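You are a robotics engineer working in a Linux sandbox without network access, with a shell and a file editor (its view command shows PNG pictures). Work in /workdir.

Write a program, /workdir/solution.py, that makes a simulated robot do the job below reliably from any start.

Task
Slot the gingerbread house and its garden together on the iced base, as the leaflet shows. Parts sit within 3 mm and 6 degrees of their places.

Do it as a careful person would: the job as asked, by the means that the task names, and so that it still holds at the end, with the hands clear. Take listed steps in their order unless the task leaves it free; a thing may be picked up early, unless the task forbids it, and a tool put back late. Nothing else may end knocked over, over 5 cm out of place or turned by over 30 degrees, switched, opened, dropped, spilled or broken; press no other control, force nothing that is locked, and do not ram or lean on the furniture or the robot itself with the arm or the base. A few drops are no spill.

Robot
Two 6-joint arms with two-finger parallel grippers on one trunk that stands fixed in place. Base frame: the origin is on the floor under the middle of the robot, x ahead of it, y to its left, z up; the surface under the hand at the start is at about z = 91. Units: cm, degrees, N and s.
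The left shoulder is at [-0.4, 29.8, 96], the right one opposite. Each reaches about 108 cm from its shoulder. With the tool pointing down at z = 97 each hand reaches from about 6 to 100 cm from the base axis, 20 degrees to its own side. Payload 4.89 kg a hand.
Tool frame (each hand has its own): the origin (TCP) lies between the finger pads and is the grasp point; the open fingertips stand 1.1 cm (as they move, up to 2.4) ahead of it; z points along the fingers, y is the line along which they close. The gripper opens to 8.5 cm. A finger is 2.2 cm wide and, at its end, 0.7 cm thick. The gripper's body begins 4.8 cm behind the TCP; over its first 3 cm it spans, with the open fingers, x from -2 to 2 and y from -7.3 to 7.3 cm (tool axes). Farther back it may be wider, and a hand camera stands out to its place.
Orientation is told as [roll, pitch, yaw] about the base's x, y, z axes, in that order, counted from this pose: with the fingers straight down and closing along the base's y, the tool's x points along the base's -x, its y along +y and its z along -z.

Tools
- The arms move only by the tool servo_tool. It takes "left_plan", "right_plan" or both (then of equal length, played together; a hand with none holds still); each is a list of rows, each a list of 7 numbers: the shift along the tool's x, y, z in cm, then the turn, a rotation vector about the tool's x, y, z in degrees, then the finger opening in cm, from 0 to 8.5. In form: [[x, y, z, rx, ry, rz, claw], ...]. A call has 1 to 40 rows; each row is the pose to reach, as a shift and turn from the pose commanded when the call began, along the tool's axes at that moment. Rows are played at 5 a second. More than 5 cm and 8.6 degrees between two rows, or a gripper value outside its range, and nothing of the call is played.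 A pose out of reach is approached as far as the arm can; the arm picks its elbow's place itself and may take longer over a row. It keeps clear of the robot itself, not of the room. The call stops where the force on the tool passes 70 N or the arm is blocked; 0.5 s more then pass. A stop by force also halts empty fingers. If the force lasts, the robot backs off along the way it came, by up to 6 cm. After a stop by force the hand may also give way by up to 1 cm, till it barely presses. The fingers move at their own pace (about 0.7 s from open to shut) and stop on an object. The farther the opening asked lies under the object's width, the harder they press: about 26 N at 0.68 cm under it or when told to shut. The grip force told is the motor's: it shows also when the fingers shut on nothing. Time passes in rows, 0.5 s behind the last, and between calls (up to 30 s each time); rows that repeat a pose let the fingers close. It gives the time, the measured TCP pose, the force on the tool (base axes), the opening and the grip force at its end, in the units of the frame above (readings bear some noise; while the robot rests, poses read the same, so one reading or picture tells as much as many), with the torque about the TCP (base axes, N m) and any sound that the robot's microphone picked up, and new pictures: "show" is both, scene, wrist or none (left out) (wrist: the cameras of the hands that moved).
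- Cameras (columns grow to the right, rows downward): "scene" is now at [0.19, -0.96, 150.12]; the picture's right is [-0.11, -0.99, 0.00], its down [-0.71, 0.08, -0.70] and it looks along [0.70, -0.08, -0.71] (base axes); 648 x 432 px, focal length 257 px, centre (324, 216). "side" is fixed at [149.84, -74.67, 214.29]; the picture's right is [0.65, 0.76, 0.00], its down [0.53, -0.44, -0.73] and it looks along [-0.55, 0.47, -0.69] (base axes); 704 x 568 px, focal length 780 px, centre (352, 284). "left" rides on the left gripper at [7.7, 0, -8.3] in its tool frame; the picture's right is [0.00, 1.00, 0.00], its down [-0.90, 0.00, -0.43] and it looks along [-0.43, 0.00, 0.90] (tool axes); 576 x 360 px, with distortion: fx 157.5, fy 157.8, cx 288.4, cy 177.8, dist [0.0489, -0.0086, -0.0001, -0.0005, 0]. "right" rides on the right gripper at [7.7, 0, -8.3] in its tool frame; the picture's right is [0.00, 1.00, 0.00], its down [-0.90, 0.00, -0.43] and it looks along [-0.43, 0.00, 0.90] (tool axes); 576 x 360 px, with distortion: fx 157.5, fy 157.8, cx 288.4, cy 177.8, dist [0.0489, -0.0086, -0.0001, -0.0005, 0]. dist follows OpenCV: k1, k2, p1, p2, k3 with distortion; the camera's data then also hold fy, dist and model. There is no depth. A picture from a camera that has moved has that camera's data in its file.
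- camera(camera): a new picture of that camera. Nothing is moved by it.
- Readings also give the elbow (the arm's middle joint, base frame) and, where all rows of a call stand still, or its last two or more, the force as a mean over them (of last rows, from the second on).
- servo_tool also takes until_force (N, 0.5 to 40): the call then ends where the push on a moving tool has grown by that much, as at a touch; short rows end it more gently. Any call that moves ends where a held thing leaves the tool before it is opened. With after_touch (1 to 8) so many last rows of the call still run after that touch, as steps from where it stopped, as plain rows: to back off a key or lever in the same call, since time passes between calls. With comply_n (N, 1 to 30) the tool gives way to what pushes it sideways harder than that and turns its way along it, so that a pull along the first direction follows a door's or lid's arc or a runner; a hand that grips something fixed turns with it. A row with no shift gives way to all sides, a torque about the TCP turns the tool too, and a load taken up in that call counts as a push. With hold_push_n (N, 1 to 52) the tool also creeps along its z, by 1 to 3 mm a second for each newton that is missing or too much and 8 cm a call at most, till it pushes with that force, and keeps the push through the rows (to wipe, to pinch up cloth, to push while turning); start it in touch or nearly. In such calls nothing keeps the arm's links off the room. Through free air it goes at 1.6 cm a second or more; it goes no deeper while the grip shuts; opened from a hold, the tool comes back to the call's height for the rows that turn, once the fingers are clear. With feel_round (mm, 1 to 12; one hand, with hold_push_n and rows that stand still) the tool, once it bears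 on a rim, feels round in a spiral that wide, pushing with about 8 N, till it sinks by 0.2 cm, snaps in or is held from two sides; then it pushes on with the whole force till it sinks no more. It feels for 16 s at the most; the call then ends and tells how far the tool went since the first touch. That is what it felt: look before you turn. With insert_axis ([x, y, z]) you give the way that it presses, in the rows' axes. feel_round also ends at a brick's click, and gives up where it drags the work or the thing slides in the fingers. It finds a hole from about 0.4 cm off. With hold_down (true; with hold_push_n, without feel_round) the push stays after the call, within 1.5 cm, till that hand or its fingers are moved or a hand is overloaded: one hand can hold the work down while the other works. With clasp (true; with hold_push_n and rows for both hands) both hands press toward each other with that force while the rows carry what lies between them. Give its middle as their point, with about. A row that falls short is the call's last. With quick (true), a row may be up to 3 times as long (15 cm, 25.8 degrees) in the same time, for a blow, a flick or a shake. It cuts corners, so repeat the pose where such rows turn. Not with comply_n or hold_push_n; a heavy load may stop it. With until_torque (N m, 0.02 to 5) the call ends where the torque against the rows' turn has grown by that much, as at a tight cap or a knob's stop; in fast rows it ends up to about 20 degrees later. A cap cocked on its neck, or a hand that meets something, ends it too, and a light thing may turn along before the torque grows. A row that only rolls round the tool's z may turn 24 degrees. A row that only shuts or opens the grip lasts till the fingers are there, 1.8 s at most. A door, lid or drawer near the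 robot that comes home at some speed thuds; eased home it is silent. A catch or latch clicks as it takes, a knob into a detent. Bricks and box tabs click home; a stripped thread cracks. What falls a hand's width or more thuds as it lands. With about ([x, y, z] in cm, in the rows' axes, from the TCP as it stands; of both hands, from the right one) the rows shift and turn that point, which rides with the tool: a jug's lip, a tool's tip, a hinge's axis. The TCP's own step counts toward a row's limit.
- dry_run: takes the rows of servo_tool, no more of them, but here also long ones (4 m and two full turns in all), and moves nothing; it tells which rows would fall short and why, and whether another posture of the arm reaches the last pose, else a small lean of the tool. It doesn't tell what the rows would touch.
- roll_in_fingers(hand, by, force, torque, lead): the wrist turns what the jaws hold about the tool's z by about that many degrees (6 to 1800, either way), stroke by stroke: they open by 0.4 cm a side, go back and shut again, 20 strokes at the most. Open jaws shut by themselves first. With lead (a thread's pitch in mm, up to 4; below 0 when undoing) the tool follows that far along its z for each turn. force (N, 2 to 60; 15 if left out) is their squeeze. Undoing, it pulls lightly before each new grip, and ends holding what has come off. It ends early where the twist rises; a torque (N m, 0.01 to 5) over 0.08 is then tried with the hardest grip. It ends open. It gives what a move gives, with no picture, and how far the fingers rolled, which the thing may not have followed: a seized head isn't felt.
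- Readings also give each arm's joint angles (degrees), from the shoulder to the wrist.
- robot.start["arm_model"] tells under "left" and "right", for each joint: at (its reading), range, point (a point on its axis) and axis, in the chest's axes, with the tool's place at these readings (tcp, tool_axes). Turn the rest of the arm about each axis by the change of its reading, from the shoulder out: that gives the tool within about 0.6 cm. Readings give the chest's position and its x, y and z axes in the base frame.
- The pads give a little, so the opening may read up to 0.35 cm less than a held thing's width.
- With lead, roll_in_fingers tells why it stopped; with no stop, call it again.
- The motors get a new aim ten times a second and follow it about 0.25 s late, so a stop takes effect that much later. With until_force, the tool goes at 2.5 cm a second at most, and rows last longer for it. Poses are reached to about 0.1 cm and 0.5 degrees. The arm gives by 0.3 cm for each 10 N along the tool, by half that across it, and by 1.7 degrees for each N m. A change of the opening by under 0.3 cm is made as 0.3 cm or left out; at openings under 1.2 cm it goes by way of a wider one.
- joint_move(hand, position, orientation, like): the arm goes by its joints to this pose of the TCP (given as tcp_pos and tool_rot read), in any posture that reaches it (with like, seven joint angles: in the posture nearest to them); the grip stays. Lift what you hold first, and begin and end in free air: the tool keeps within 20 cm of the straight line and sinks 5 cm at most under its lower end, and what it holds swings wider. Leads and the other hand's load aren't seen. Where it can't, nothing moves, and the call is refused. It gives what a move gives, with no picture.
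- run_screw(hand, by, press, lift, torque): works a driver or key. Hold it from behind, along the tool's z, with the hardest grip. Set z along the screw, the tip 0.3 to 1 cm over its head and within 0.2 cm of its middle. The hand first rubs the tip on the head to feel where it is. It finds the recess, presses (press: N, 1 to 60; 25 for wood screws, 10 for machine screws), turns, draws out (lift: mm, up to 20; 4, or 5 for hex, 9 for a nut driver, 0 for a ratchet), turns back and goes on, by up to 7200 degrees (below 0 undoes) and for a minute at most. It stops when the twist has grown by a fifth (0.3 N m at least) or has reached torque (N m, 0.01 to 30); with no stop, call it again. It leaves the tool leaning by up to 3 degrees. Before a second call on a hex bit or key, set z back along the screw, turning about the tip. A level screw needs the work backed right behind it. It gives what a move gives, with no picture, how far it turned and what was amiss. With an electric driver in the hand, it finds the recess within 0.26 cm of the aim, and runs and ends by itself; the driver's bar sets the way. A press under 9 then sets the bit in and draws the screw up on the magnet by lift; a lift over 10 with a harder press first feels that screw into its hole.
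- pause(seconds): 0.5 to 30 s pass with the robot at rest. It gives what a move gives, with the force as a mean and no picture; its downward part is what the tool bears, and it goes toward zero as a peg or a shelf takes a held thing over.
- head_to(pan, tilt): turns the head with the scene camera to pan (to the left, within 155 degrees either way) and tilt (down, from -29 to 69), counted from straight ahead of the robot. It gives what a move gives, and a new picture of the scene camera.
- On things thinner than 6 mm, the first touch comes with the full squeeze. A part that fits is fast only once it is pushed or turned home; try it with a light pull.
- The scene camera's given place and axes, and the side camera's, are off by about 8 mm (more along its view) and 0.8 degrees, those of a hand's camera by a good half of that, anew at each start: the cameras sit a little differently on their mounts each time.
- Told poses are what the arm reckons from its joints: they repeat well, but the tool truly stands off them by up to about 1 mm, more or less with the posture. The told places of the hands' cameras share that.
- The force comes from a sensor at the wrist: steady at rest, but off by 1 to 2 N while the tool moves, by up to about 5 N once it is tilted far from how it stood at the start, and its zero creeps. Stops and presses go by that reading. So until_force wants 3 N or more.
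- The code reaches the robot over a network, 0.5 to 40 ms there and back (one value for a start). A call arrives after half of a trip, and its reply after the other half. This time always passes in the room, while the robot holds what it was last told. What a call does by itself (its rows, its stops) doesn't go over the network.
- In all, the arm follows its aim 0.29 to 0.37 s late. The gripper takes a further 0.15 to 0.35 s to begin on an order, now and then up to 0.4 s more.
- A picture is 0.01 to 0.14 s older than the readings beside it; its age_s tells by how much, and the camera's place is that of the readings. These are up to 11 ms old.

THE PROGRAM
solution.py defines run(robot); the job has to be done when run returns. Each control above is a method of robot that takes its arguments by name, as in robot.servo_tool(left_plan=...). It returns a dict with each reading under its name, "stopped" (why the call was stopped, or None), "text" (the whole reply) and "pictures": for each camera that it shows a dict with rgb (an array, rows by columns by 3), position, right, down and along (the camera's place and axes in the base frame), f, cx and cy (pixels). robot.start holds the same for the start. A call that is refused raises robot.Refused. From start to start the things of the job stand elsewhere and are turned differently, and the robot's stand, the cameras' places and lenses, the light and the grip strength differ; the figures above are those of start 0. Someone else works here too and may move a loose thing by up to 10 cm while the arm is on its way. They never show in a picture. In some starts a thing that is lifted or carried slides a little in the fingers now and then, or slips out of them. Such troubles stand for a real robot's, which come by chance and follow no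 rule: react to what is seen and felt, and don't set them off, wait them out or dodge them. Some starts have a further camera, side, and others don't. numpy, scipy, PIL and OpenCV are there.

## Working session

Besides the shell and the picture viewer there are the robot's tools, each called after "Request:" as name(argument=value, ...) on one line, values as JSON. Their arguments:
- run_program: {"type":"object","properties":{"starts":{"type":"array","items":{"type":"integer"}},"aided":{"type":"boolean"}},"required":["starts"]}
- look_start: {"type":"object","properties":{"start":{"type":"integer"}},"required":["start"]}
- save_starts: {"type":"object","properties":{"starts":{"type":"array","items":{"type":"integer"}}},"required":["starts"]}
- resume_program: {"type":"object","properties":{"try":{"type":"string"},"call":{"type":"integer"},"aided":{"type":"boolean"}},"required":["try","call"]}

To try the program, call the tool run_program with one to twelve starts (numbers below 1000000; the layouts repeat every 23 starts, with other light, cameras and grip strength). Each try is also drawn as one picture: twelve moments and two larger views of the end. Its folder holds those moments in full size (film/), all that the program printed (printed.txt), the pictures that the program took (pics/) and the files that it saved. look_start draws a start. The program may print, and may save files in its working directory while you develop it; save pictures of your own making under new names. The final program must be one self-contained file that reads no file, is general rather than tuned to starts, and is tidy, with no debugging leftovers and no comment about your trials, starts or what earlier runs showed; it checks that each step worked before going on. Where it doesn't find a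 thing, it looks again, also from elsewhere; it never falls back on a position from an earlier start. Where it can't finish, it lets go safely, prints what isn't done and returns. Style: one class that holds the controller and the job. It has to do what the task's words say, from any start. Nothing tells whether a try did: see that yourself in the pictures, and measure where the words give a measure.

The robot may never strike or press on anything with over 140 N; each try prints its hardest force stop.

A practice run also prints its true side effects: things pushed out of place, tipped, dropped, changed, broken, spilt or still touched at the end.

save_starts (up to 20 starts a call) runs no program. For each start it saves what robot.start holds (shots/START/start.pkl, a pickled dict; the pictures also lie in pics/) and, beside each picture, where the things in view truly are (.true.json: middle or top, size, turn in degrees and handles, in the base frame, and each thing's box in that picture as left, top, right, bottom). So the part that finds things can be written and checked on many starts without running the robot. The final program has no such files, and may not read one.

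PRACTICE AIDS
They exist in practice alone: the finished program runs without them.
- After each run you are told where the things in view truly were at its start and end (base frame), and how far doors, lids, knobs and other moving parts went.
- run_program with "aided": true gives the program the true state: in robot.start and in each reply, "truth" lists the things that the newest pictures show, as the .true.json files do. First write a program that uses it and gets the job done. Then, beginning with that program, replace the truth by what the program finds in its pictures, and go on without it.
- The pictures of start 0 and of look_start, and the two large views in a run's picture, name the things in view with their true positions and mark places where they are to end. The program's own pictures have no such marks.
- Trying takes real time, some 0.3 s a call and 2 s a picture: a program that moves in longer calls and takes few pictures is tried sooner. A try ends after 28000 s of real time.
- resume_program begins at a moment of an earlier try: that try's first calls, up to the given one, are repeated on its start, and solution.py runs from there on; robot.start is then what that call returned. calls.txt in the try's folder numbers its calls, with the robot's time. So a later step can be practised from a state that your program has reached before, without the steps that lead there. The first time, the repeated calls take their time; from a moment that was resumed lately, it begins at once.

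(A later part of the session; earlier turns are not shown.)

```bash
cd /workdir && ls && cat lg lgs mk && ls runs 2>/dev/null | tail -8
```

```text
ba.npy
ba.py
cal010.pkl
dev.py
e1.py
e10.py
e11.py
e12.py
e13.py
e14.py
e15.py
e16.py
e17.py
e18.py
e2.py
e3.py
e4.py
e5.py
e6.py
e7.py
e8.py
e9.py
ed.py
lg
lgs
lib0.py
log.txt
mk
mkr
mks
mont.py
pics
runs
sb.py
shots
solution.py
src
src_029
src_036
start0
sv.py
sw.py
t1.py
t10.py
t11.py
t12.py
t13.py
t14.py
t15.py
t16.py
t17.py
t18.py
t19.py
t2.py
t20.py
t21.py
t22.py
t23.py
t24.py
t25.py
t26.py
t27.py
t28.py
t29.py
t3.py
t30.py
t31.py
t32.py
t33.py
t34.py
t35.py
t36.py
t37.py
t38.py
t39.py
t4.py
t40.py
t41.py
t42.py
t43.py
t44.py
t45.py
t46.py
t47.py
t5.py
t6.py
t7.py
t8.py
t9.py
util.py
#!/bin/bash
# lg RUN from to
awk -v a=${2:-0} -v b=${3:-99999} '$1>=a && $1<=b' runs/$1/log.txt | grep -v "recognise_base.* True\|STOP.*touch\|  scan#" | sed 's/  */ /g; s/\[ /[/g; s/^ *\([0-9]*\) [0-9.]*/\1/' | cut -c1-150
#!/bin/bash
./lg "$@" | grep -v "align\|set_fingers\|travel.*FAILED\|measure_held.*True\|way_in\| tumble\|find_stick" | sed 's/lower tree half/LT/; s/pointed tree half/PT/; s/recognise/rec/; s/ joints \[[^]]*\]//' | cut -c1-110
#!/bin/bash
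cd /workdir
if [ "$1" = final ]; then cat src/a_model.py src/b_job.py src/b2_job.py src/c_run.py > solution.py
else cat src/a_model.py src/b_job.py src/b2_job.py src/c_run.py src/${1:-z_debug}.py > solution.py; fi
python3 -c "import solution"
034_start2
035_start15
036_start11
036_start16
036_start2
036_start21
036_start3
036_start6
```

```bash
cd /workdir && cat src/b2_job.py
```

```text
    # ------------------------------------------------------------ finding the things

    def survey(self):
        """Finds everything on the table and measures how the hands' cameras are mounted."""
        view = self.overview()
        self.put("board", SAME)
        for name, place in RACKED.items():
            self.put(name, pose(place), "board")
        self.scan("board", [view], (72, 34), (22, 28), [BOARD_TOP], np.arange(-115, -64, 1.5))
        self.scan("base", [view], (56, 5), (24, 32), [BASE_TOP], np.arange(0, 360, 3))
        self.scan("leaflet", [self.overview(tilt=30)], (90, 34), (16, 30), [TABLE_TOP], [-90])
        if not (self.calibrate("left") and self.calibrate("right") and self.locate_board()):
            return False
        self.note_tint(self.overview())
        for name in LOOSE:
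            self.locate(name)
        return True

    def calibrate(self, hand):
        """Measures the camera's place on the hand from views of the base all round."""
        camera = hand + " camera"
        spreads = {"base": spread(1, 3), camera: spread(0.5, 0.5)}
        told = self.local[camera]
        self.make_way_for(hand)
        for _ in range(3):
            self.local[camera] = told
            views = self.look(hand, self.middle_of("base"), [(0, 0, 27)], 0)
            if not self.recognise_base(views):
                self.scan("base", [self.overview()], TABLE_MIDDLE, TABLE_REACH, [BASE_TOP],
                          np.arange(0, 360, 3))
                continue
            for azimuth, roll in ((180, 90), (90, 140), (0, 20), (-90, -70), (0, -140)):
                elevation = 90 if roll == -140 else 63
                views += self.look(hand, self.middle_of("base"), [slanted(azimuth, elevation, 24)], roll)
            self.fit(spreads, views, 12, ["base"])
            self.fit(spreads, views, 2, ["base", hand])
            if len(views) > 3 and min(self.match(["base"], [view]) for view in views) > 0.5:
                self.note_tint(views[0])
                return True
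        return False

    def landmarks(self):
        """The base, and the parts that sit on it with little play."""
        return ["base", *filter(is_plate, self.riders("base"))]

    def recognise_base(self, views):
        """Measures the base in views of the spot where it was; tells whether they show it."""
        before = self.local["base"]
        for reach, loose in ((4, spread(0.2, 0.4)), (12, spread(1, 3)), (7, spread(2, 4))):
            self.local["base"] = before
            if reach == 7:
                self.scan("base", views, before[:2, 3], 13, [BASE_TOP], yaw_of(before) + np.arange(-44, 45, 2))
            self.fit({"base": loose}, views, reach, self.landmarks())
            if self.match(["base"], views) > 0.55 or self.match(self.landmarks(), views) > 0.55:
                return True
        self.local["base"] = before
        return False

    def locate_board(self):
        """Measures where the board stands by the parts in its racks."""
        for turn in (0, 40, -40):
            before = self.pose_of("board")
            views = [view for rack in ((0, -2, 5), (55, -2, 4))
                     for view in self.look_round(carry(before, rack), (turn + 150, turn + 260), 27, 60)]
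            self.scan("board", views, before[:2, 3], 12, [BOARD_TOP], yaw_of(before) + np.arange(-9, 9, 0.7))
            self.fit({"board": spread((1, 1, 0.02), (0.05, 0.05, 1))}, views, 7, self.riders("board"))
            if self.match(self.riders("board"), views) > 0.35:
                return True
        return False

    def search(self, name, thorough):
        """Looks for a part all over the table and notes the likeliest place."""
        views = [self.overview()]
        for y, x in product((38, 8, -10, -38), (45, 78)) if thorough else ():
            views += self.look_round((x, y, BOARD_TOP), [180], 32, 80)
        self.scan_for(name, views, TABLE_MIDDLE, TABLE_REACH, 10)
        self.unsure.add(name)

    def scan_for(self, name, views, around, extent, yaw_step):
        """Scans for a part that lies on the table, the board, a rack or the base."""
        if "lollipop" in name:
            return self.scan(name, views, around, extent, np.arange(92, 98, 0.5), [0])
        heights, yaws = (91.5, 92, 92.5, 95), np.arange(0, 180, yaw_step)
        if not is_plate(name):
            return self.scan(name, views, around, extent, heights, yaws)
        lying = pose(turn=(90, 0, 0)) @ pose(-np.mean(bounds_of(SHAPES[kind_of(name)]), axis=0))
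        return self.scan(name, views, around, extent, heights, 2 * yaws, lying)

    def measure_seated(self, name, views):
        """Measures a part that was left in its place. A plate may lean in its slot either way."""
        left_at = self.local[name]
        seat = min((PLACES[name] @ seat for _, seat in self.seats(name)),
                   key=lambda seat: norm(seat - left_at))
        leans = (0, -2, 2, -4, 4, -6, 6, -8, 8) if is_support(name) else (0,)
        choices = [seat @ pose((0, 0, -0.6), (lean, 0, 0)) @ pose((0, 0, 0.6)) for lean in leans]
        if self.choose_pose(name, [left_at, *choices], views) > 0.5 and is_plate(name):
            self.fit({name: IN_SLOT}, views, 2)
        elif "lollipop" in name:
            self.fit({name: spread(0.4, 0.01)}, views, 7)
            ball, tip = self.local[name][:3, 3], carry(seat, (0, 0, -STICK))
            self.local[name] = pose(ball) @ turn_onto(UP, ball - tip)
        else:
            self.fit({name: spread(0.3, 3)}, views, 4)

    def measure_loose(self, name, views):
        """Measures a part that lies about; tells whether the views show its colour anywhere."""
        before = self.local[name]
        scanned = not is_plate(name) and self.scan_for(name, views, self.middle_of(name), 13, 3) > 0.25
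        if not scanned:
            self.local[name] = before
        if "lollipop" in name:
            if scanned:
                self.fit({name: spread(0.7, 0.01)}, views, 7)
                self.find_stick(name, views, 180)
            return scanned
        if scanned:
            self.fit({name: spread(0.7, 6)}, views, 7)
        if "candy" in name and scanned and self.match([name], views) > 0.5:
            return True
        found = self.tumble(name, views, spread((6, 6, 3), 120)) > 0.3
        if "candy" in name:
            along, _, _, middle = self.local[name][:3].T
            self.local[name] = from_axes(middle, np.cross(along, np.cross(UP, along)), np.cross(UP, along))
        return found and self.match([name], views) > 0.4

    def recognise(self, name, views):
        """Measures a part in views of the spot where it was; tells whether they show it."""
        if self.parent[name] == "base":
            if not self.recognise_base(views):
                return False
            self.measure_seated(name, views)
        elif self.parent[name] == "board":
            self.fit({name: spread((0.1, 0.05, 0.05), 0.3)}, views, 2)
        elif not self.measure_loose(name, views):
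            return False
        return self.match([name], views) > 0.35

    def locate(self, name):
        """Measures a part from close by, and searches the table if it isn't where it was.

        While it isn't known how a part lies or stands, the hands keep well above it.
        """
        for attempt in range(7):
            if name not in self.local:
                self.search(name, thorough=attempt > 0)
            middle, first = self.middle_of(name), yaw_of(self.pose_of(name)) - 90 + 50 * attempt
            from_afar = name in self.unsure
            distance, elevation = (30, 62) if from_afar else (20, 50)
            views = self.look_round(middle, first + np.array([0, 120, 240]), distance, elevation)
            if self.recognise(name, views):
                self.unsure.discard(name)
                if not from_afar and norm(self.middle_of(name) - middle) < 4:
                    return True
            elif self.parent[name] == "board" and attempt < 2:
                self.locate_board()
            elif from_afar and attempt % 2:
                self.forget(name)
            elif attempt > 0 or self.parent[name] is None:
                self.lose(name, middle)
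        return False

    def is_placed(self, name):
        """Whether a part sits home in its place.

        A lollipop leans as its hole lets it, and so does a plate as long as the parts that are to
        hold it upright are still to come.
        """
        now, place = inv(self.pose_of("base")) @ self.pose_of(name), PLACES[name]
        point, limit = carry(inv(self.pose_of(name)), self.middle_of(name)), 6
        if "lollipop" in name:
            point, limit = (0, 0, -STICK), 9
        elif any(name in SUPPORTS[part] and self.parent.get(part) != "base" for part in SUPPORTS):
            point, limit = (0, 0, 0), 10
        if "lollipop" in name or "candy" in name:
            axis = 2 if "lollipop" in name else 0
            turn = min(angle(now[:3, axis], sign * place[:3, axis]) for sign in (1, -1))
        else:
            turn = min(norm(numbers_of(inv(now) @ place @ twin)[3:]) for twin in (SAME, HALF_TURN))
        slides = "roof" in name or "candy" in name
        return norm(carry(now, point) - carry(place, point)) < (0.27 if slides else 0.33) and turn < limit

    # ------------------------------------------------------------ choosing a hold

    def holds(self, name):
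        """Ways to hold a part: a cost, and the tool's pose in the part's frame."""
        how = HANDLING[kind_of(name)]
        if "lollipop" in name or "roof" in name:
            frame = SAME if "roof" in name else inv(self.pose_of(name)) @ pose(self.pose_of(name)[:3, 3])
            spots = [(0, frame @ pose((0, 0, how.pinch), (0, 0, turn))) for turn in range(0, 360, 12)]
            leans = range(-60, 61, 15)
        else:
            rolls = (0, 20, -20) if "candy" in name else (0,)
            asides = (0, 0.6, -0.6, 1.2, -1.2) if "fence" in name or "wall" in name else (0,)
            spots = [(abs(aside) + abs(roll) / 10 + 4 * rise,
                      pose(turn=(roll, 0, 0)) @ pose((aside, 0, how.pinch + rise), (0, 0, turn)))
                     for roll, aside, rise, turn in product(rolls, asides, (0, 0.15), (0, 180))]
            leans = range(-40, 41, 10)
        for (cost, spot), lean in product(spots, leans):
            sine = np.sin(np.radians(lean))
            hold = (spot @ pose(turn=(0, lean, 0)) @ FINGERS_DOWN
                    @ pose((0.6 * sine, 0, 0.95 - 0.35 * abs(sine) - finger_tip(how.width))))
            stick = carry(inv(hold), -UP * np.linspace(1.2, STICK, 16)[:, None])
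            if "lollipop" not in name or distance_to(gripper(2.3), stick, np.full(16, 0.27), 1) > 0.05:
                yield cost + abs(lean) / 15, hold

    def seats(self, name):
        """The poses that a part may take in its place, which all look alike, each with a cost."""
        if "lollipop" in name:
            return [(0, pose(turn=(0, 0, turn))) for turn in range(0, 360, 15)]
        rolls = (0, 20, -20) if "candy" in name else (0,)
        return [(turn / 400, pose(turn=(0, 0, turn)) @ pose(turn=(roll, 0, 0)))
                for turn, roll in product((0, 180), rolls)]

    @staticmethod
    def makeshift_holds(name):
        """Ways to hold a part that serve only to take it anew: a cost, the hold, its width and opening."""
        for (rank, (tips, pointing, closing, width, opening)), x, y, flip, lean in product(
                enumerate(MAKESHIFTS[kind_of(name)]), (1, -1), (1, -1), (1, -1), (0, 15, -15)):
            mirror = np.array([x, y, 1])
            at_tips = from_axes(mirror * tips, mirror * pointing, flip * mirror * closing)
            hold = at_tips @ pose((0, 0, -0.015 * abs(lean)), (0, lean, 0)) @ pose((0, 0, -finger_tip(width)))
            yield 20 + rank + abs(lean) / 10, (hold, width, opening, True)

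    def aim_for(self, name):
        """A part's place; a little uphill of it for one that has time to creep along the ridge."""
        creeps = kind_of(name) in ON_RIDGE and not self.finishing
        return pose(creeps * np.clip(2.4 * self.pose_of("base")[2, 1], -0.17, 0.17) * Y) @ PLACES[name]

    def drift(self, name):
        """How far a part that sits well on the house is off along the ridge, if that matters."""
        x, y, z = (inv(self.pose_of("base")) @ self.pose_of(name) - self.aim_for(name))[:3, 3]
        return y if kind_of(name) in ON_RIDGE and np.hypot(x, z) < 0.25 and 0.19 < abs(y) < 1.5 else 0

    def over_place(self, name, seat, height, aside=(0, 0)):
        """The pose of a part that is so high over its place."""
        return self.pose_of("base") @ self.aim_for(name) @ pose((*aside, height)) @ seat

    @staticmethod
    def pick_poses(place, hold):
        """The tool's poses for a part at this place: on it, drawn back from it, and lifting it."""
        grasp = place @ hold
        return [grasp, grasp @ pose((0, 0, -APPROACH)), pose(LIFT * UP) @ grasp]

    def place_poses(self, name, hold, seat):
        tool = self.over_place(name, seat, 0) @ hold
        return [tool, tool @ pose((0, 0, -APPROACH)),
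                self.over_place(name, seat, HANDLING[kind_of(name)].entry + HOVER) @ hold]

    @staticmethod
    def effort(hand, tools):
        """A cost for working at these tool poses; endless where one is out of reach."""
        cost = angle(tools[0][:3, 2], -UP) ** 2 / 1500 + norm(tools[0][:3, 3] - shoulder_of(hand)) / 30
        worst = 0
        for tool in tools:
            if np.isfinite(worst):
                worst = max(worst, strain(joints_for(hand, tool)))
        return cost + worst

    def has_room(self, grasp, name, tools, margin=0.1):
        """Whether the open hand is clear of everything but the part at these poses and between."""
        between = [tools[0] @ step(share * numbers_of(inv(tools[0]) @ tool))
                   for tool in tools[1:] for share in (0.3, 0.6, 1)]
        for tool in [tools[0], *between]:
            joints = joints_for(grasp.hand, tool)
            if joints is None or self.clearance(grasp.hand, joints, grasp.opening, margin, [name]) < margin:
                return False
        return True

    def seats_for(self, hand, name, hold):
        """The seats that the hand reaches with this hold, each with its cost, the best first."""
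        camera = (hold @ self.local[hand + " camera"])[:3, 3]
        choices = []
        for cost, seat in self.seats(name):
            behind_roof = ramp(carry(seat, camera)[1], 2, 5) if "lollipop" in name else 0
            cost += self.effort(hand, self.place_poses(name, hold, seat)) + 2 * behind_roof
            if np.isfinite(cost):
                choices.append((cost, seat))
        return cheapest_first(choices)

    def grasps(self, name, hands, tried):
        """The grasps with which the part can be taken, each with its cost, the best first."""
        how, choices = HANDLING[kind_of(name)], []
        holds = [(cost, (hold, how.width, how.opening, False)) for cost, hold in self.holds(name)]
< truncated lines 285-489 >
...r(grasp.hand)
        postures = [np.r_[joints_for(hand, spot)[:5], roll] for roll in range(-150, 151, 60)]
        tools = [arm_at(hand, joints)[0] for joints in postures]
        sight = (spot[:3, 3] - UP, [slanted(turn, 35, 19) for turn in range(0, 360, 90)], None, 3, postures)
        if (all(self.clearance(hand, joints, grasp.opening, 2) >= 2 for joints in postures)
                and list(islice(self.viewpoints(watcher, *sight), 1))
                and self.carry_to(grasp, tools[0]) and self.look(watcher, *sight)):
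            return tools
        return []

    def measure_stick(self, grasp, name):
        """Turns a held lollipop round over a bare spot, where the other hand makes out its stick."""
        hand, watcher = grasp.hand, other(grasp.hand)
        self.set_fingers(watcher, 2)
        spots = [pose(spot + 8 * UP, (0, 0, 90 * SIDES[hand])) @ FINGERS_DOWN
                 for spot in self.bare_spots(hand, 7)]
        choices = [(self.effort(hand, [spot]) + norm(spot[:3, 3] - shoulder_of(watcher)) / 20
                    + norm(spot[:3, 3] - self.tools[hand][:3, 3]) / 60, spot) for spot in spots]
        tried, tools = [], []
        for cost, spot in cheapest_first(choices):
            if (not tools and np.isfinite(cost) and self.is_holding(grasp)
                    and all(norm(spot - earlier) > 5 for earlier in tried)):
                tried.append(spot)
                tools = self.show(grasp, spot)
        views = [self.snap(watcher) for tool in tools if self.carry_to(grasp, tool)] + [self.snap(hand)]
        mount, before = self.local[watcher + " camera"], self.local[name]
        self.fit({name: spread(0.3, 0.01), watcher + " camera": spread(0.1, 0.1)}, views, 7, [name])
        found = self.find_stick(name, views, 30) > 1
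        self.local[watcher + " camera"] = mount
        if not found:
            self.local[name] = before
        return found

    def measure_held(self, grasp, name, views, reach):
        """Measures the held part and its place in the same views; tells whether they show both.

        A plate's own camera sees it edge on. So that view tells how it lies across its slot, and
        the other hand's views tell how it has slid between the pads.
        """
        if not self.recognise_base(views):
            return False
        if "lollipop" in name:
            unmoved = self.match([name], views) > 0.35
            if not unmoved:
                self.fit({name: spread(0.3, 0.01)}, views, 12)
            return unmoved
        for support in SUPPORTS.get(name, ()):
            self.measure_seated(support, views)
        watcher, seen = other(grasp.hand) + " camera", [name, *self.landmarks()]
        mount, before = self.local[watcher], self.local[name]
        loose = spread((0.3, 0.05, 0.3), 4)
        if is_plate(name):
            slid = numbers_of(before @ grasp.hold) * (1, 0, 1, 0, 1, 0)
            self.local[name] = step(slid) @ inv(grasp.hold)
            loose = spread((0.3, 0.001, 0.3), (0.01, 3, 0.01))
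        if len(views) > 1 or not is_plate(name):
            spreads = {name: loose, "base": spread(0.1, 0.2), watcher: spread(0.08, 0.15),
                       **dict.fromkeys(SUPPORTS.get(name, ()), IN_SLOT / 2)}
            self.fit(spreads, views, reach, seen)
            if self.match([name], views) < 0.45:
                self.local.update({name: before, watcher: mount})
                self.tumble(name, views, loose * spread(3.5, 10))
                self.fit(spreads, views, 4, seen)
        found = self.match([name], views) > 0.35
        self.local[watcher] = mount
        if not found:
            self.local[name] = before
        elif is_plate(name):
            self.fit({name: spread((0.001, 0.02, 0.001), (0.2, 0.01, 0.2)), "base": spread(0.04, 0.1)},
                     views[-1:], 2, seen)
        return found

    def watch(self, grasp, name, goal, veer):
        """Has the other hand look at the held part; gives the hands that see it, if any do."""
        hand, watcher = grasp.hand, other(grasp.hand)
        foot = carry(self.pose_of(name), (0, 0, HANDLING[kind_of(name)].foot))
        facing = yaw_of(self.over_place(name, SAME, 0)) + veer
        self.set_fingers(watcher, 2)
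        for azimuths, elevation in (((55, 125), 30), ((30, 150), 45)):
            views = [view for azimuth in azimuths if "lollipop" not in name for view in self.look(
                watcher, foot, [slanted(facing + azimuth + turn, elevation, 21) for turn in (0, 180)],
                postures=[joints_for(hand, goal)])]
            if self.measure_held(grasp, name, views + [self.snap(hand)], 12):
                return [watcher, hand] if views else [hand]
        return []

    def way_in(self, name, seat, aside):
        """The poses that a part passes on its way in, from just over its place on.

        Where the plates under it lean, it catches one after the other and draws them upright.
        """
        top, catch = HANDLING[kind_of(name)].entry + 0.5, CATCH.get(kind_of(name))
        leans = [(0, 0)] * (catch is None)
        for support in SUPPORTS.get(name, ()):
            _, normal, _, origin = (inv(PLACES[name]) @ self.local[support])[:3].T
            crossing = (inv(PLACES[name]) @ PLACES[support])[0, 3]
            leans.append((normal @ (origin - catch * UP) / normal[0] - crossing, crossing))
        leans.sort(key=lambda lean: -abs(lean[0]))
        (first, crossing), (last, _) = leans[0], leans[-1]
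        if abs(first - last) > 0.15:
            dip = 4.5 * np.sign(crossing)
            stages = [(first, top, dip), (first, catch - 0.15, dip), (last, catch - 0.15, dip),
                      (last, catch - 0.6, 0), (0, catch - 0.7, 0)]
        elif abs(first) > 0.08:
            stages = [((first + last) / 2, top, 0), ((first + last) / 2, catch - 0.6, 0),
                      (0, catch - 0.7, 0)]
        else:
            stages = [(0, top, 0)]
        return [self.over_place(name, pose(turn=(0, dip, 0)) @ seat, height, aside + (along, 0))
                for along, height, dip in stages]

    def align(self, hand, name, wanted):
        """Brings the held part's lowest end to where it is wanted, as near as whole steps allow."""
        foot = (0, 0, HANDLING[kind_of(name)].foot)
        weights = np.array([1 if "lollipop" in name else 0.4, 1, 0.08])
        nudges = np.array(list(product(range(-2, 3), repeat=3))) * STEPS[:3]
        for _ in range(6):
            aim = inv(self.tools[hand]) @ wanted
            turn = numbers_of(aim @ inv(self.local[name]))[3:]
            if norm(turn) < 0.6 and norm((carry(inv(aim) @ self.local[name], foot) - foot) * weights) < 0.02:
                return
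            options = []
            for extra in product((0, 1, -1), (0, 1, -1), (0,)):
                whole = (np.round(turn / STEPS[3:]) + extra) * STEPS[3:]
                need = carry(aim, foot) - carry(pose(turn=whole) @ self.local[name], foot)
                shifts = np.round(need / STEPS[:3]) * STEPS[:3] + nudges
                misses = norm((need - shifts) @ aim[:3, :3] * weights, axis=1) + 0.01 * norm(shifts, axis=1)
                options.append((np.hypot(misses.min(), 0.025 * norm(whole - turn)) + 0.006 * whole.any(),
                                np.r_[shifts[misses.argmin()], whole]))
            move = min(options, key=lambda option: option[0])[1]
            if norm(move) < 0.01:
                return
            self.glide(hand, self.tools[hand] @ step(move))

    def lower(self, grasp, name, place, way):
        """Lowers the held part till it bears on something; gives how high it is over the place.

        It ends without a push, which would flick the part over as the fingers open.
        """
        hand, hanging = grasp.hand, self.forces[grasp.hand]
        heights = [np.inf, (self.pose_of(name)[:3, 3] - place[:3, 3]) @ way]
        while heights[-1] > 0.1 and heights[-2] - heights[-1] > 0.1 and self.is_holding(grasp):
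            self.shift(hand, -(heights[-1] + 0.15) * way, 0.07, TOUCH)
            heights.append((self.pose_of(name)[:3, 3] - place[:3, 3]) @ way)
        for _ in range(2):
            if (self.forces[hand] - hanging) @ way > 1.5:
                self.shift(hand, 0.1 * way)
        return heights[-1]

    def try_seat(self, grasp, name, seat, aside, cameras):
        """Measures the held part and lowers it once; gives how high it stopped, or None."""
        hand, top = grasp.hand, HANDLING[kind_of(name)].entry + 0.5

        def has_room():
            return self.has_room(grasp, name, self.place_poses(name, inv(self.local[name]), seat), -0.1)

        if not has_room():
            return None
        self.glide(hand, self.over_place(name, seat, top, aside) @ inv(self.local[name]), touch=2 * TOUCH)
        views = [self.snap(camera) for camera in cameras]
        if not (self.measure_held(grasp, name, views, 4) and has_room()):
            return None
        start, *stages = self.way_in(name, seat, aside)
        self.align(hand, name, start)
        for stage in stages:
            if not self.glide(hand, stage @ inv(self.local[name]), 0.07, TOUCH):
                break
        place = self.over_place(name, SAME, 0)
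        height = self.lower(grasp, name, place, place[:3, 2])
        if height < SEATED:
            views = [self.snap(camera) for camera in cameras]
            if min(self.match([thing], views) for thing in (name, "base")) < 0.35:
                self.measure_held(grasp, name, views, 12)
                height = (inv(self.over_place(name, SAME, 0)) @ self.pose_of(name))[2, 3]
        if not self.is_holding(grasp):
            return None
        if height >= SEATED:
            self.shift(hand, (top - height) * place[:3, 2], 0.15)
        return height

    def free_seats(self, grasp, name):
        """The seats that the hand can bring its part to, each with the tool's poses for it."""
        hold = inv(self.local[name])
        for _, seat in self.seats_for(grasp.hand, name, hold):
            tools = self.place_poses(name, hold, seat)
            if self.has_room(grasp, name, tools):
                yield seat, tools

    def place(self, grasp, name):
        """Brings the held part into its place, and lets go only if it went in."""
        for asides, veer in zip(tries(name), (0, 15, -15)):
            self.make_way_for(grasp.hand)
            if "lollipop" in name and any(self.free_seats(grasp, name)):
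                self.measure_stick(grasp, name)
                self.make_way_for(grasp.hand)
            for seat, tools in self.free_seats(grasp, name):
                if self.carry_to(grasp, tools[2]):
                    break
            else:
                return
            cameras = self.watch(grasp, name, tools[0], veer)
            for aside in asides if cameras else ():
                height = self.try_seat(grasp, name, seat, aside, cameras)
                if height is None:
                    break
                if height < SEATED:
                    self.let_go(grasp, name, "base")
                    return

    def set_down(self, grasp, name, origin):
        """Puts the held part aside: in its rack, on a handy spot, where it was, or straight below."""
        hand, places = grasp.hand, []
        if self.is_holding(grasp):
            self.make_way_for(hand)
            if name in RACKED and not grasp.makeshift:
                slots = [self.pose_of("board") @ pose(RACKED[name]) @ twin for twin in (SAME, HALF_TURN)]
                places = [(slot, "board") for slot in sorted(slots, key=lambda slot: norm(slot - origin))]
            places += [(place, None) for place in (*self.handy_places(grasp, name), origin)]
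        for place, parent in places:
            tools = self.pick_poses(place, inv(self.local[name]))
            if self.has_room(grasp, name, tools) and self.carry_to(grasp, tools[2]):
                break
        else:
            place, parent = pose((TABLE_TOP - self.middle_of(name)[2]) * UP) @ self.pose_of(name), None
        height = self.lower(grasp, name, place, UP)
        for aside in np.vstack(TRIES[:, 1:]) * (0.15, 0.07):
            if parent and height > 0.5 and self.is_holding(grasp):
                self.shift(hand, (LIFT - height) * UP, 0.15)
                self.align(hand, name, pose(LIFT * UP) @ place @ pose((*aside, 0)))
                height = self.lower(grasp, name, place, UP)
        self.let_go(grasp, name, parent if height < 0.5 else None)

    def move(self, grasp, name):
        """Lifts a gripped part and brings it to its place, or else sets it down again."""
        origin = self.pose_of(name)
        self.shift(grasp.hand, LIFT * UP, 0.15)
        if grasp.makeshift and "lollipop" not in name:
            grasp = self.hand_over(grasp, name)
        if not grasp.makeshift:
            self.place(grasp, name)
        if self.parent[name] in SIDES:
            self.set_down(grasp, name, origin)

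    def assemble(self, name):
        """Brings one part to its place; tells whether it was then seen there."""
        tried = []
        for attempt in range(ATTEMPTS + 1):
            if not self.locate(name):
                return False
            if self.is_placed(name):
                self.put(name, self.pose_of(name), "base")
                if not self.drift(name) or attempt > ATTEMPTS / 2:
                    return True
            covered = self.finishing and kind_of(name) not in UNCOVERED
            if attempt == ATTEMPTS or covered and not self.drift(name):
                return False
            self.park()
            grasp = self.reach_for(name, self.choose(name, SIDES, tried))
            if grasp:
                if self.take(grasp, name):
                    (self.slide_home if covered or self.drift(name) else self.move)(grasp, name)
                tried.append(grasp.hand)
            elif self.parent[name] is None:
                tried.append(self.drag(name))

    def inspect(self):
        """Looks at the finished work, sets right what it can, and gives the parts that are off."""
        self.finishing = True
        for _ in range(3):
            facing = yaw_of(self.pose_of("base"))
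            views = self.look_round(self.middle_of("base") + 5 * UP, facing + np.arange(20, 360, 72), 27, 45)
            doubtful = [name for name in PLACES if name not in self.local or not (
                self.recognise(name, views) and self.is_placed(name) and not self.drift(name))]
            off = [name for name in doubtful if not self.assemble(name)]
            if off == doubtful:
                break
        return off

    def build(self):
        left = list(PLACES)
        if self.survey():
            while left and self.assemble(left[0]):
                left.pop(0)
            left = left or self.inspect()
        self.park()
        print("Not done: " + ", ".join(left) if left else "The house and its garden are complete.")
```

```bash
cd /workdir && ./lgs 036_start3 | grep -n "roof\|candy\|inspect\|slide_home" | cut -c1-130 | tail -70
```

```text
4:51 rec#8 roof 1 True mid [44.06 -11.87 93.45] yaw 52.9 tilt 8.4 [0.72, 0.66, 0.79] 
5:57 rec#10 roof 1 True mid [44.04 -11.88 93.43] yaw -126.9 tilt 8.4 [0.63, 0.75, 0.68] 
6:65 rec#13 roof 2 True mid [57.22 46.88 93.52] yaw 141.7 tilt 0.7 [0.75, 0.56, 0.75] 
7:71 rec#15 roof 2 True mid [57.21 46.84 93.5 ] yaw -38.7 tilt 0.1 [0.91, 0.72, 0.86] 
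40:261 rec#59 roof 1 True mid [44.01 -11.86 93.42] yaw -126.9 tilt 8.5 [0.77, 0.57, 0.82] 
41:267 take roof 1 left True gap 2.08 grip 8.5 lean 9 F [-0.74 0.56 0.37] 
42:280 lower roof 1 height -0.01 F [-2.33 1.21 -1.84] grip 8.3 
43:284 let_go roof 1 base off place [0.04 -0.1 0.07 0.05 0.4 0.14] 
44:284 place roof 1 True lean 43 (19s)
45:292 rec#65 roof 1 True off place [-0.04 0.11 0.07 -0.06 -0.13 -0.16] [0.57, 0.58, 0.99] 
46:299 take roof 1 right True gap 2.08 grip 8.5 lean 14 F [-0.25 -0.1 1.91] 
47:315 lower roof 1 height 0.08 F [0.16 -0.25 0.24] grip 8.7 
48:319 let_go roof 1 base off place [0.18 -0.18 0.13 0.01 0.15 0.22] 
49:319 place roof 1 True lean 14 
50:326 rec#71 roof 1 True off place [-0.04 -0.12 0.04 0.05 -0.05 0.1 ] [0.61, 0.55, 0.97] 
51:326 assemble roof 1 ==== True (34s)
52:332 rec#73 roof 2 True mid [57.2 46.86 93.52] yaw -38.6 tilt 0.1 [0.8, 0.73, 0.88] 
53:338 take roof 2 left True gap 2.08 grip 7.7 lean 15 F [-1.13 0.23 -0.66] 
54:352 lower roof 2 height -0.03 F [0. 0.5 0.9] grip 8.7 
55:356 let_go roof 2 base off place [0.18 0.14 -0.02 -0.52 0.24 -0.14] 
56:356 place roof 2 True lean 32 (4s)
57:363 rec#79 roof 2 True off place [-0. 0.15 0.04 -0.16 0.11 0.01] [0.73, 0.36, 0.91] 
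58:363 assemble roof 2 ==== True (10s)
59:370 rec#80 candy stick True off rack [0.03 0.01 0.03 0.01 -0.04 0.01] [0.71, 0.77, 0.77] 
60:377 take candy stick right True gap 1.15 grip 6.0 lean 0 F [-0.78 0.41 0.73] 
62:379 place candy stick False lean 2 
63:379 lower candy stick height 10.52 F [-0.3 0.6 0.7] grip 0.1 
64:381 let_go candy stick mid [54.22 -4.17 93.69] yaw -119.2 tilt 1.9 
65:381 set_down candy stick mid [54.22 -4.17 93.69] yaw -119.2 tilt 1.9 
66:387 rec#82 candy stick True mid [41.4 -5.11 91.71] yaw 77.0 tilt 6.1 [0.77, 0.87, 0.67] 
67:393 rec#84 candy stick True mid [41.41 -5.11 91.64] yaw 77.1 tilt 2.9 [0.78, 0.78, 0.79] 
68:399 take candy stick left True gap 1.20 grip 6.3 lean 3 F [-0.36 -0.69 -0.27] 
69:416 lower candy stick height -0.05 F [-1.1 -0.25 0.37] grip 6.4 
70:420 let_go candy stick base off place [-0.1 0.03 0.04 -0.22 0.15 0.27] 
71:420 place candy stick True lean 12 (5s)
72:427 rec#90 candy stick True off place [-0.12 0.05 0.01 -0.06 0.19 -0.06] [0.66, 0.79, 0.72] 
73:427 assemble candy stick ==== True (13s)
137:799 rec#164 roof 1 True off place [-0. 0.04 0.12 0.42 -0.1 -0.27] [0.6, 0.6, 0.66, 0.13, 1.0] 
138:799 rec#166 roof 2 True off place [0.05 0.06 0.04 -0.04 0.05 0.03] [0.83, 0.8, 0.71, 0.36, 0.69] 
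139:799 rec#168 candy stick True off place [0.19 0.05 0.05 0.1 0.13 0.27] [0.7, 0.72, 0.7, 0.59, 0.33] 
148:805 rec#186 candy stick True off place [0.19 0.12 0. 0.58 0.12 -0.01] [0.75, 0.7, 0.66] 
149:811 take candy stick left True gap 1.15 grip 5.6 lean 4 F [-1.12 0.52 0.42] 
150:814 let_go candy stick base off place [0.07 0.08 0.04 0.36 0.27 -0.12] 
151:814 slide_home candy stick off place [0.07 0.08 0.04 0.36 0.27 -0.12] 
152:820 rec#188 candy stick True off place [0.04 0.04 0.02 0.62 0.22 -0.18] [0.76, 0.71, 0.74] 
153:820 assemble candy stick ==== True (6s)
158:830 rec#198 roof 1 True off place [0. 0.07 0.08 0.34 -0.05 -0.22] [0.67, 0.72, 0.75, 0.2, 1.0] 
159:830 rec#200 roof 2 True off place [-0.02 0.11 0.05 -0.11 0.19 0.26] [0.87, 0.84, 0.61, 0.35, 0.78] 
160:830 rec#202 candy stick True off place [0.03 0.03 0.05 -1.74 0.44 0.26] [0.75, 0.73, 0.73, 0.54, 0.61] 
169:830 inspect [] (90s)
```

```bash
cd /workdir && ls runs/036_start3 runs/036_start3/film; for s in 2 3 6 11 16 21; do echo "== $s"; ./lg 036_start$s | grep "STOP\|SHORT\|REFUSED\|set_down\|drag\|assemble.*False\|take.*False\|place.* False\|NO GRASP\|inspect\|slide_home" | cut -c1-120; done
```

```text
runs/036_start3:
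calls.txt
film
film.png
log.txt
pics
printed.txt
snaps.pkl
solution.py
states.pkl

runs/036_start3/film:
00_0s.png
01_78s.png
02_147s.png
03_262s.png
04_423s.png
05_737s.png
06_920s.png
07_1275s.png
08_1575s.png
09_2148s.png
10_2514s.png
11_2850s.png
== 2
527 reach_for red lollipop NO GRASP 
533 drag red lollipop right F [1.18 -0.84 -0.81] 
725 take fence 2 right False gap 1.80 grip 0.1 lean 0 joints [-2. 30. 71. 100. 90. -93.] F [0.64 -0.85 -0.03] 
773 inspect [] (43s)
== 3
379 STOP stopped in row 8 (right hand): the held thing left the tool; the commanded pose is now the measured one
379 place candy stick False lean 2 joints [26. 16. 88. 105. 92. -35.] 
381 set_down candy stick mid [54.22 -4.17 93.69] yaw -119.2 tilt 1.9 
814 slide_home candy stick off place [0.07 0.08 0.04 0.36 0.27 -0.12] 
830 inspect [] (90s)
== 6
734 inspect [] (43s)
== 11
114 place window gable False lean 0 joints [-1. 38. 49. 87. 90. 88.] 
120 set_down window gable off rack [-0.02 -0.08 0.14 -0.27 -0.16 -0.05] 
132 place window gable False lean 0 joints [-1. 38. 49. 86. 90. 88.] 
138 set_down window gable off rack [0.03 -0.02 0.08 -0.07 -0.06 -0.15] 
350 STOP stopped in row 8 (left hand): the held thing left the tool; the commanded pose is now the measured one
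350 place roof 2 False lean 7 joints [-6. -9. 123. 120. 86. 59.] 
352 set_down roof 2 mid [49.18 31.14 92.5 ] yaw 40.8 tilt 7.0 
801 inspect [] (42s)
== 16
764 inspect [] (132s)
== 21
309 STOP stopped in row 16 (left hand): the held thing left the tool; the commanded pose is now the measured one
309 place roof 2 False lean 22 joints [-2. -23. 142. 140. 98. 26.] 
311 set_down roof 2 mid [42.69 33.09 92.5 ] yaw 28.9 tilt 7.7 
759 inspect [] (42s)
```

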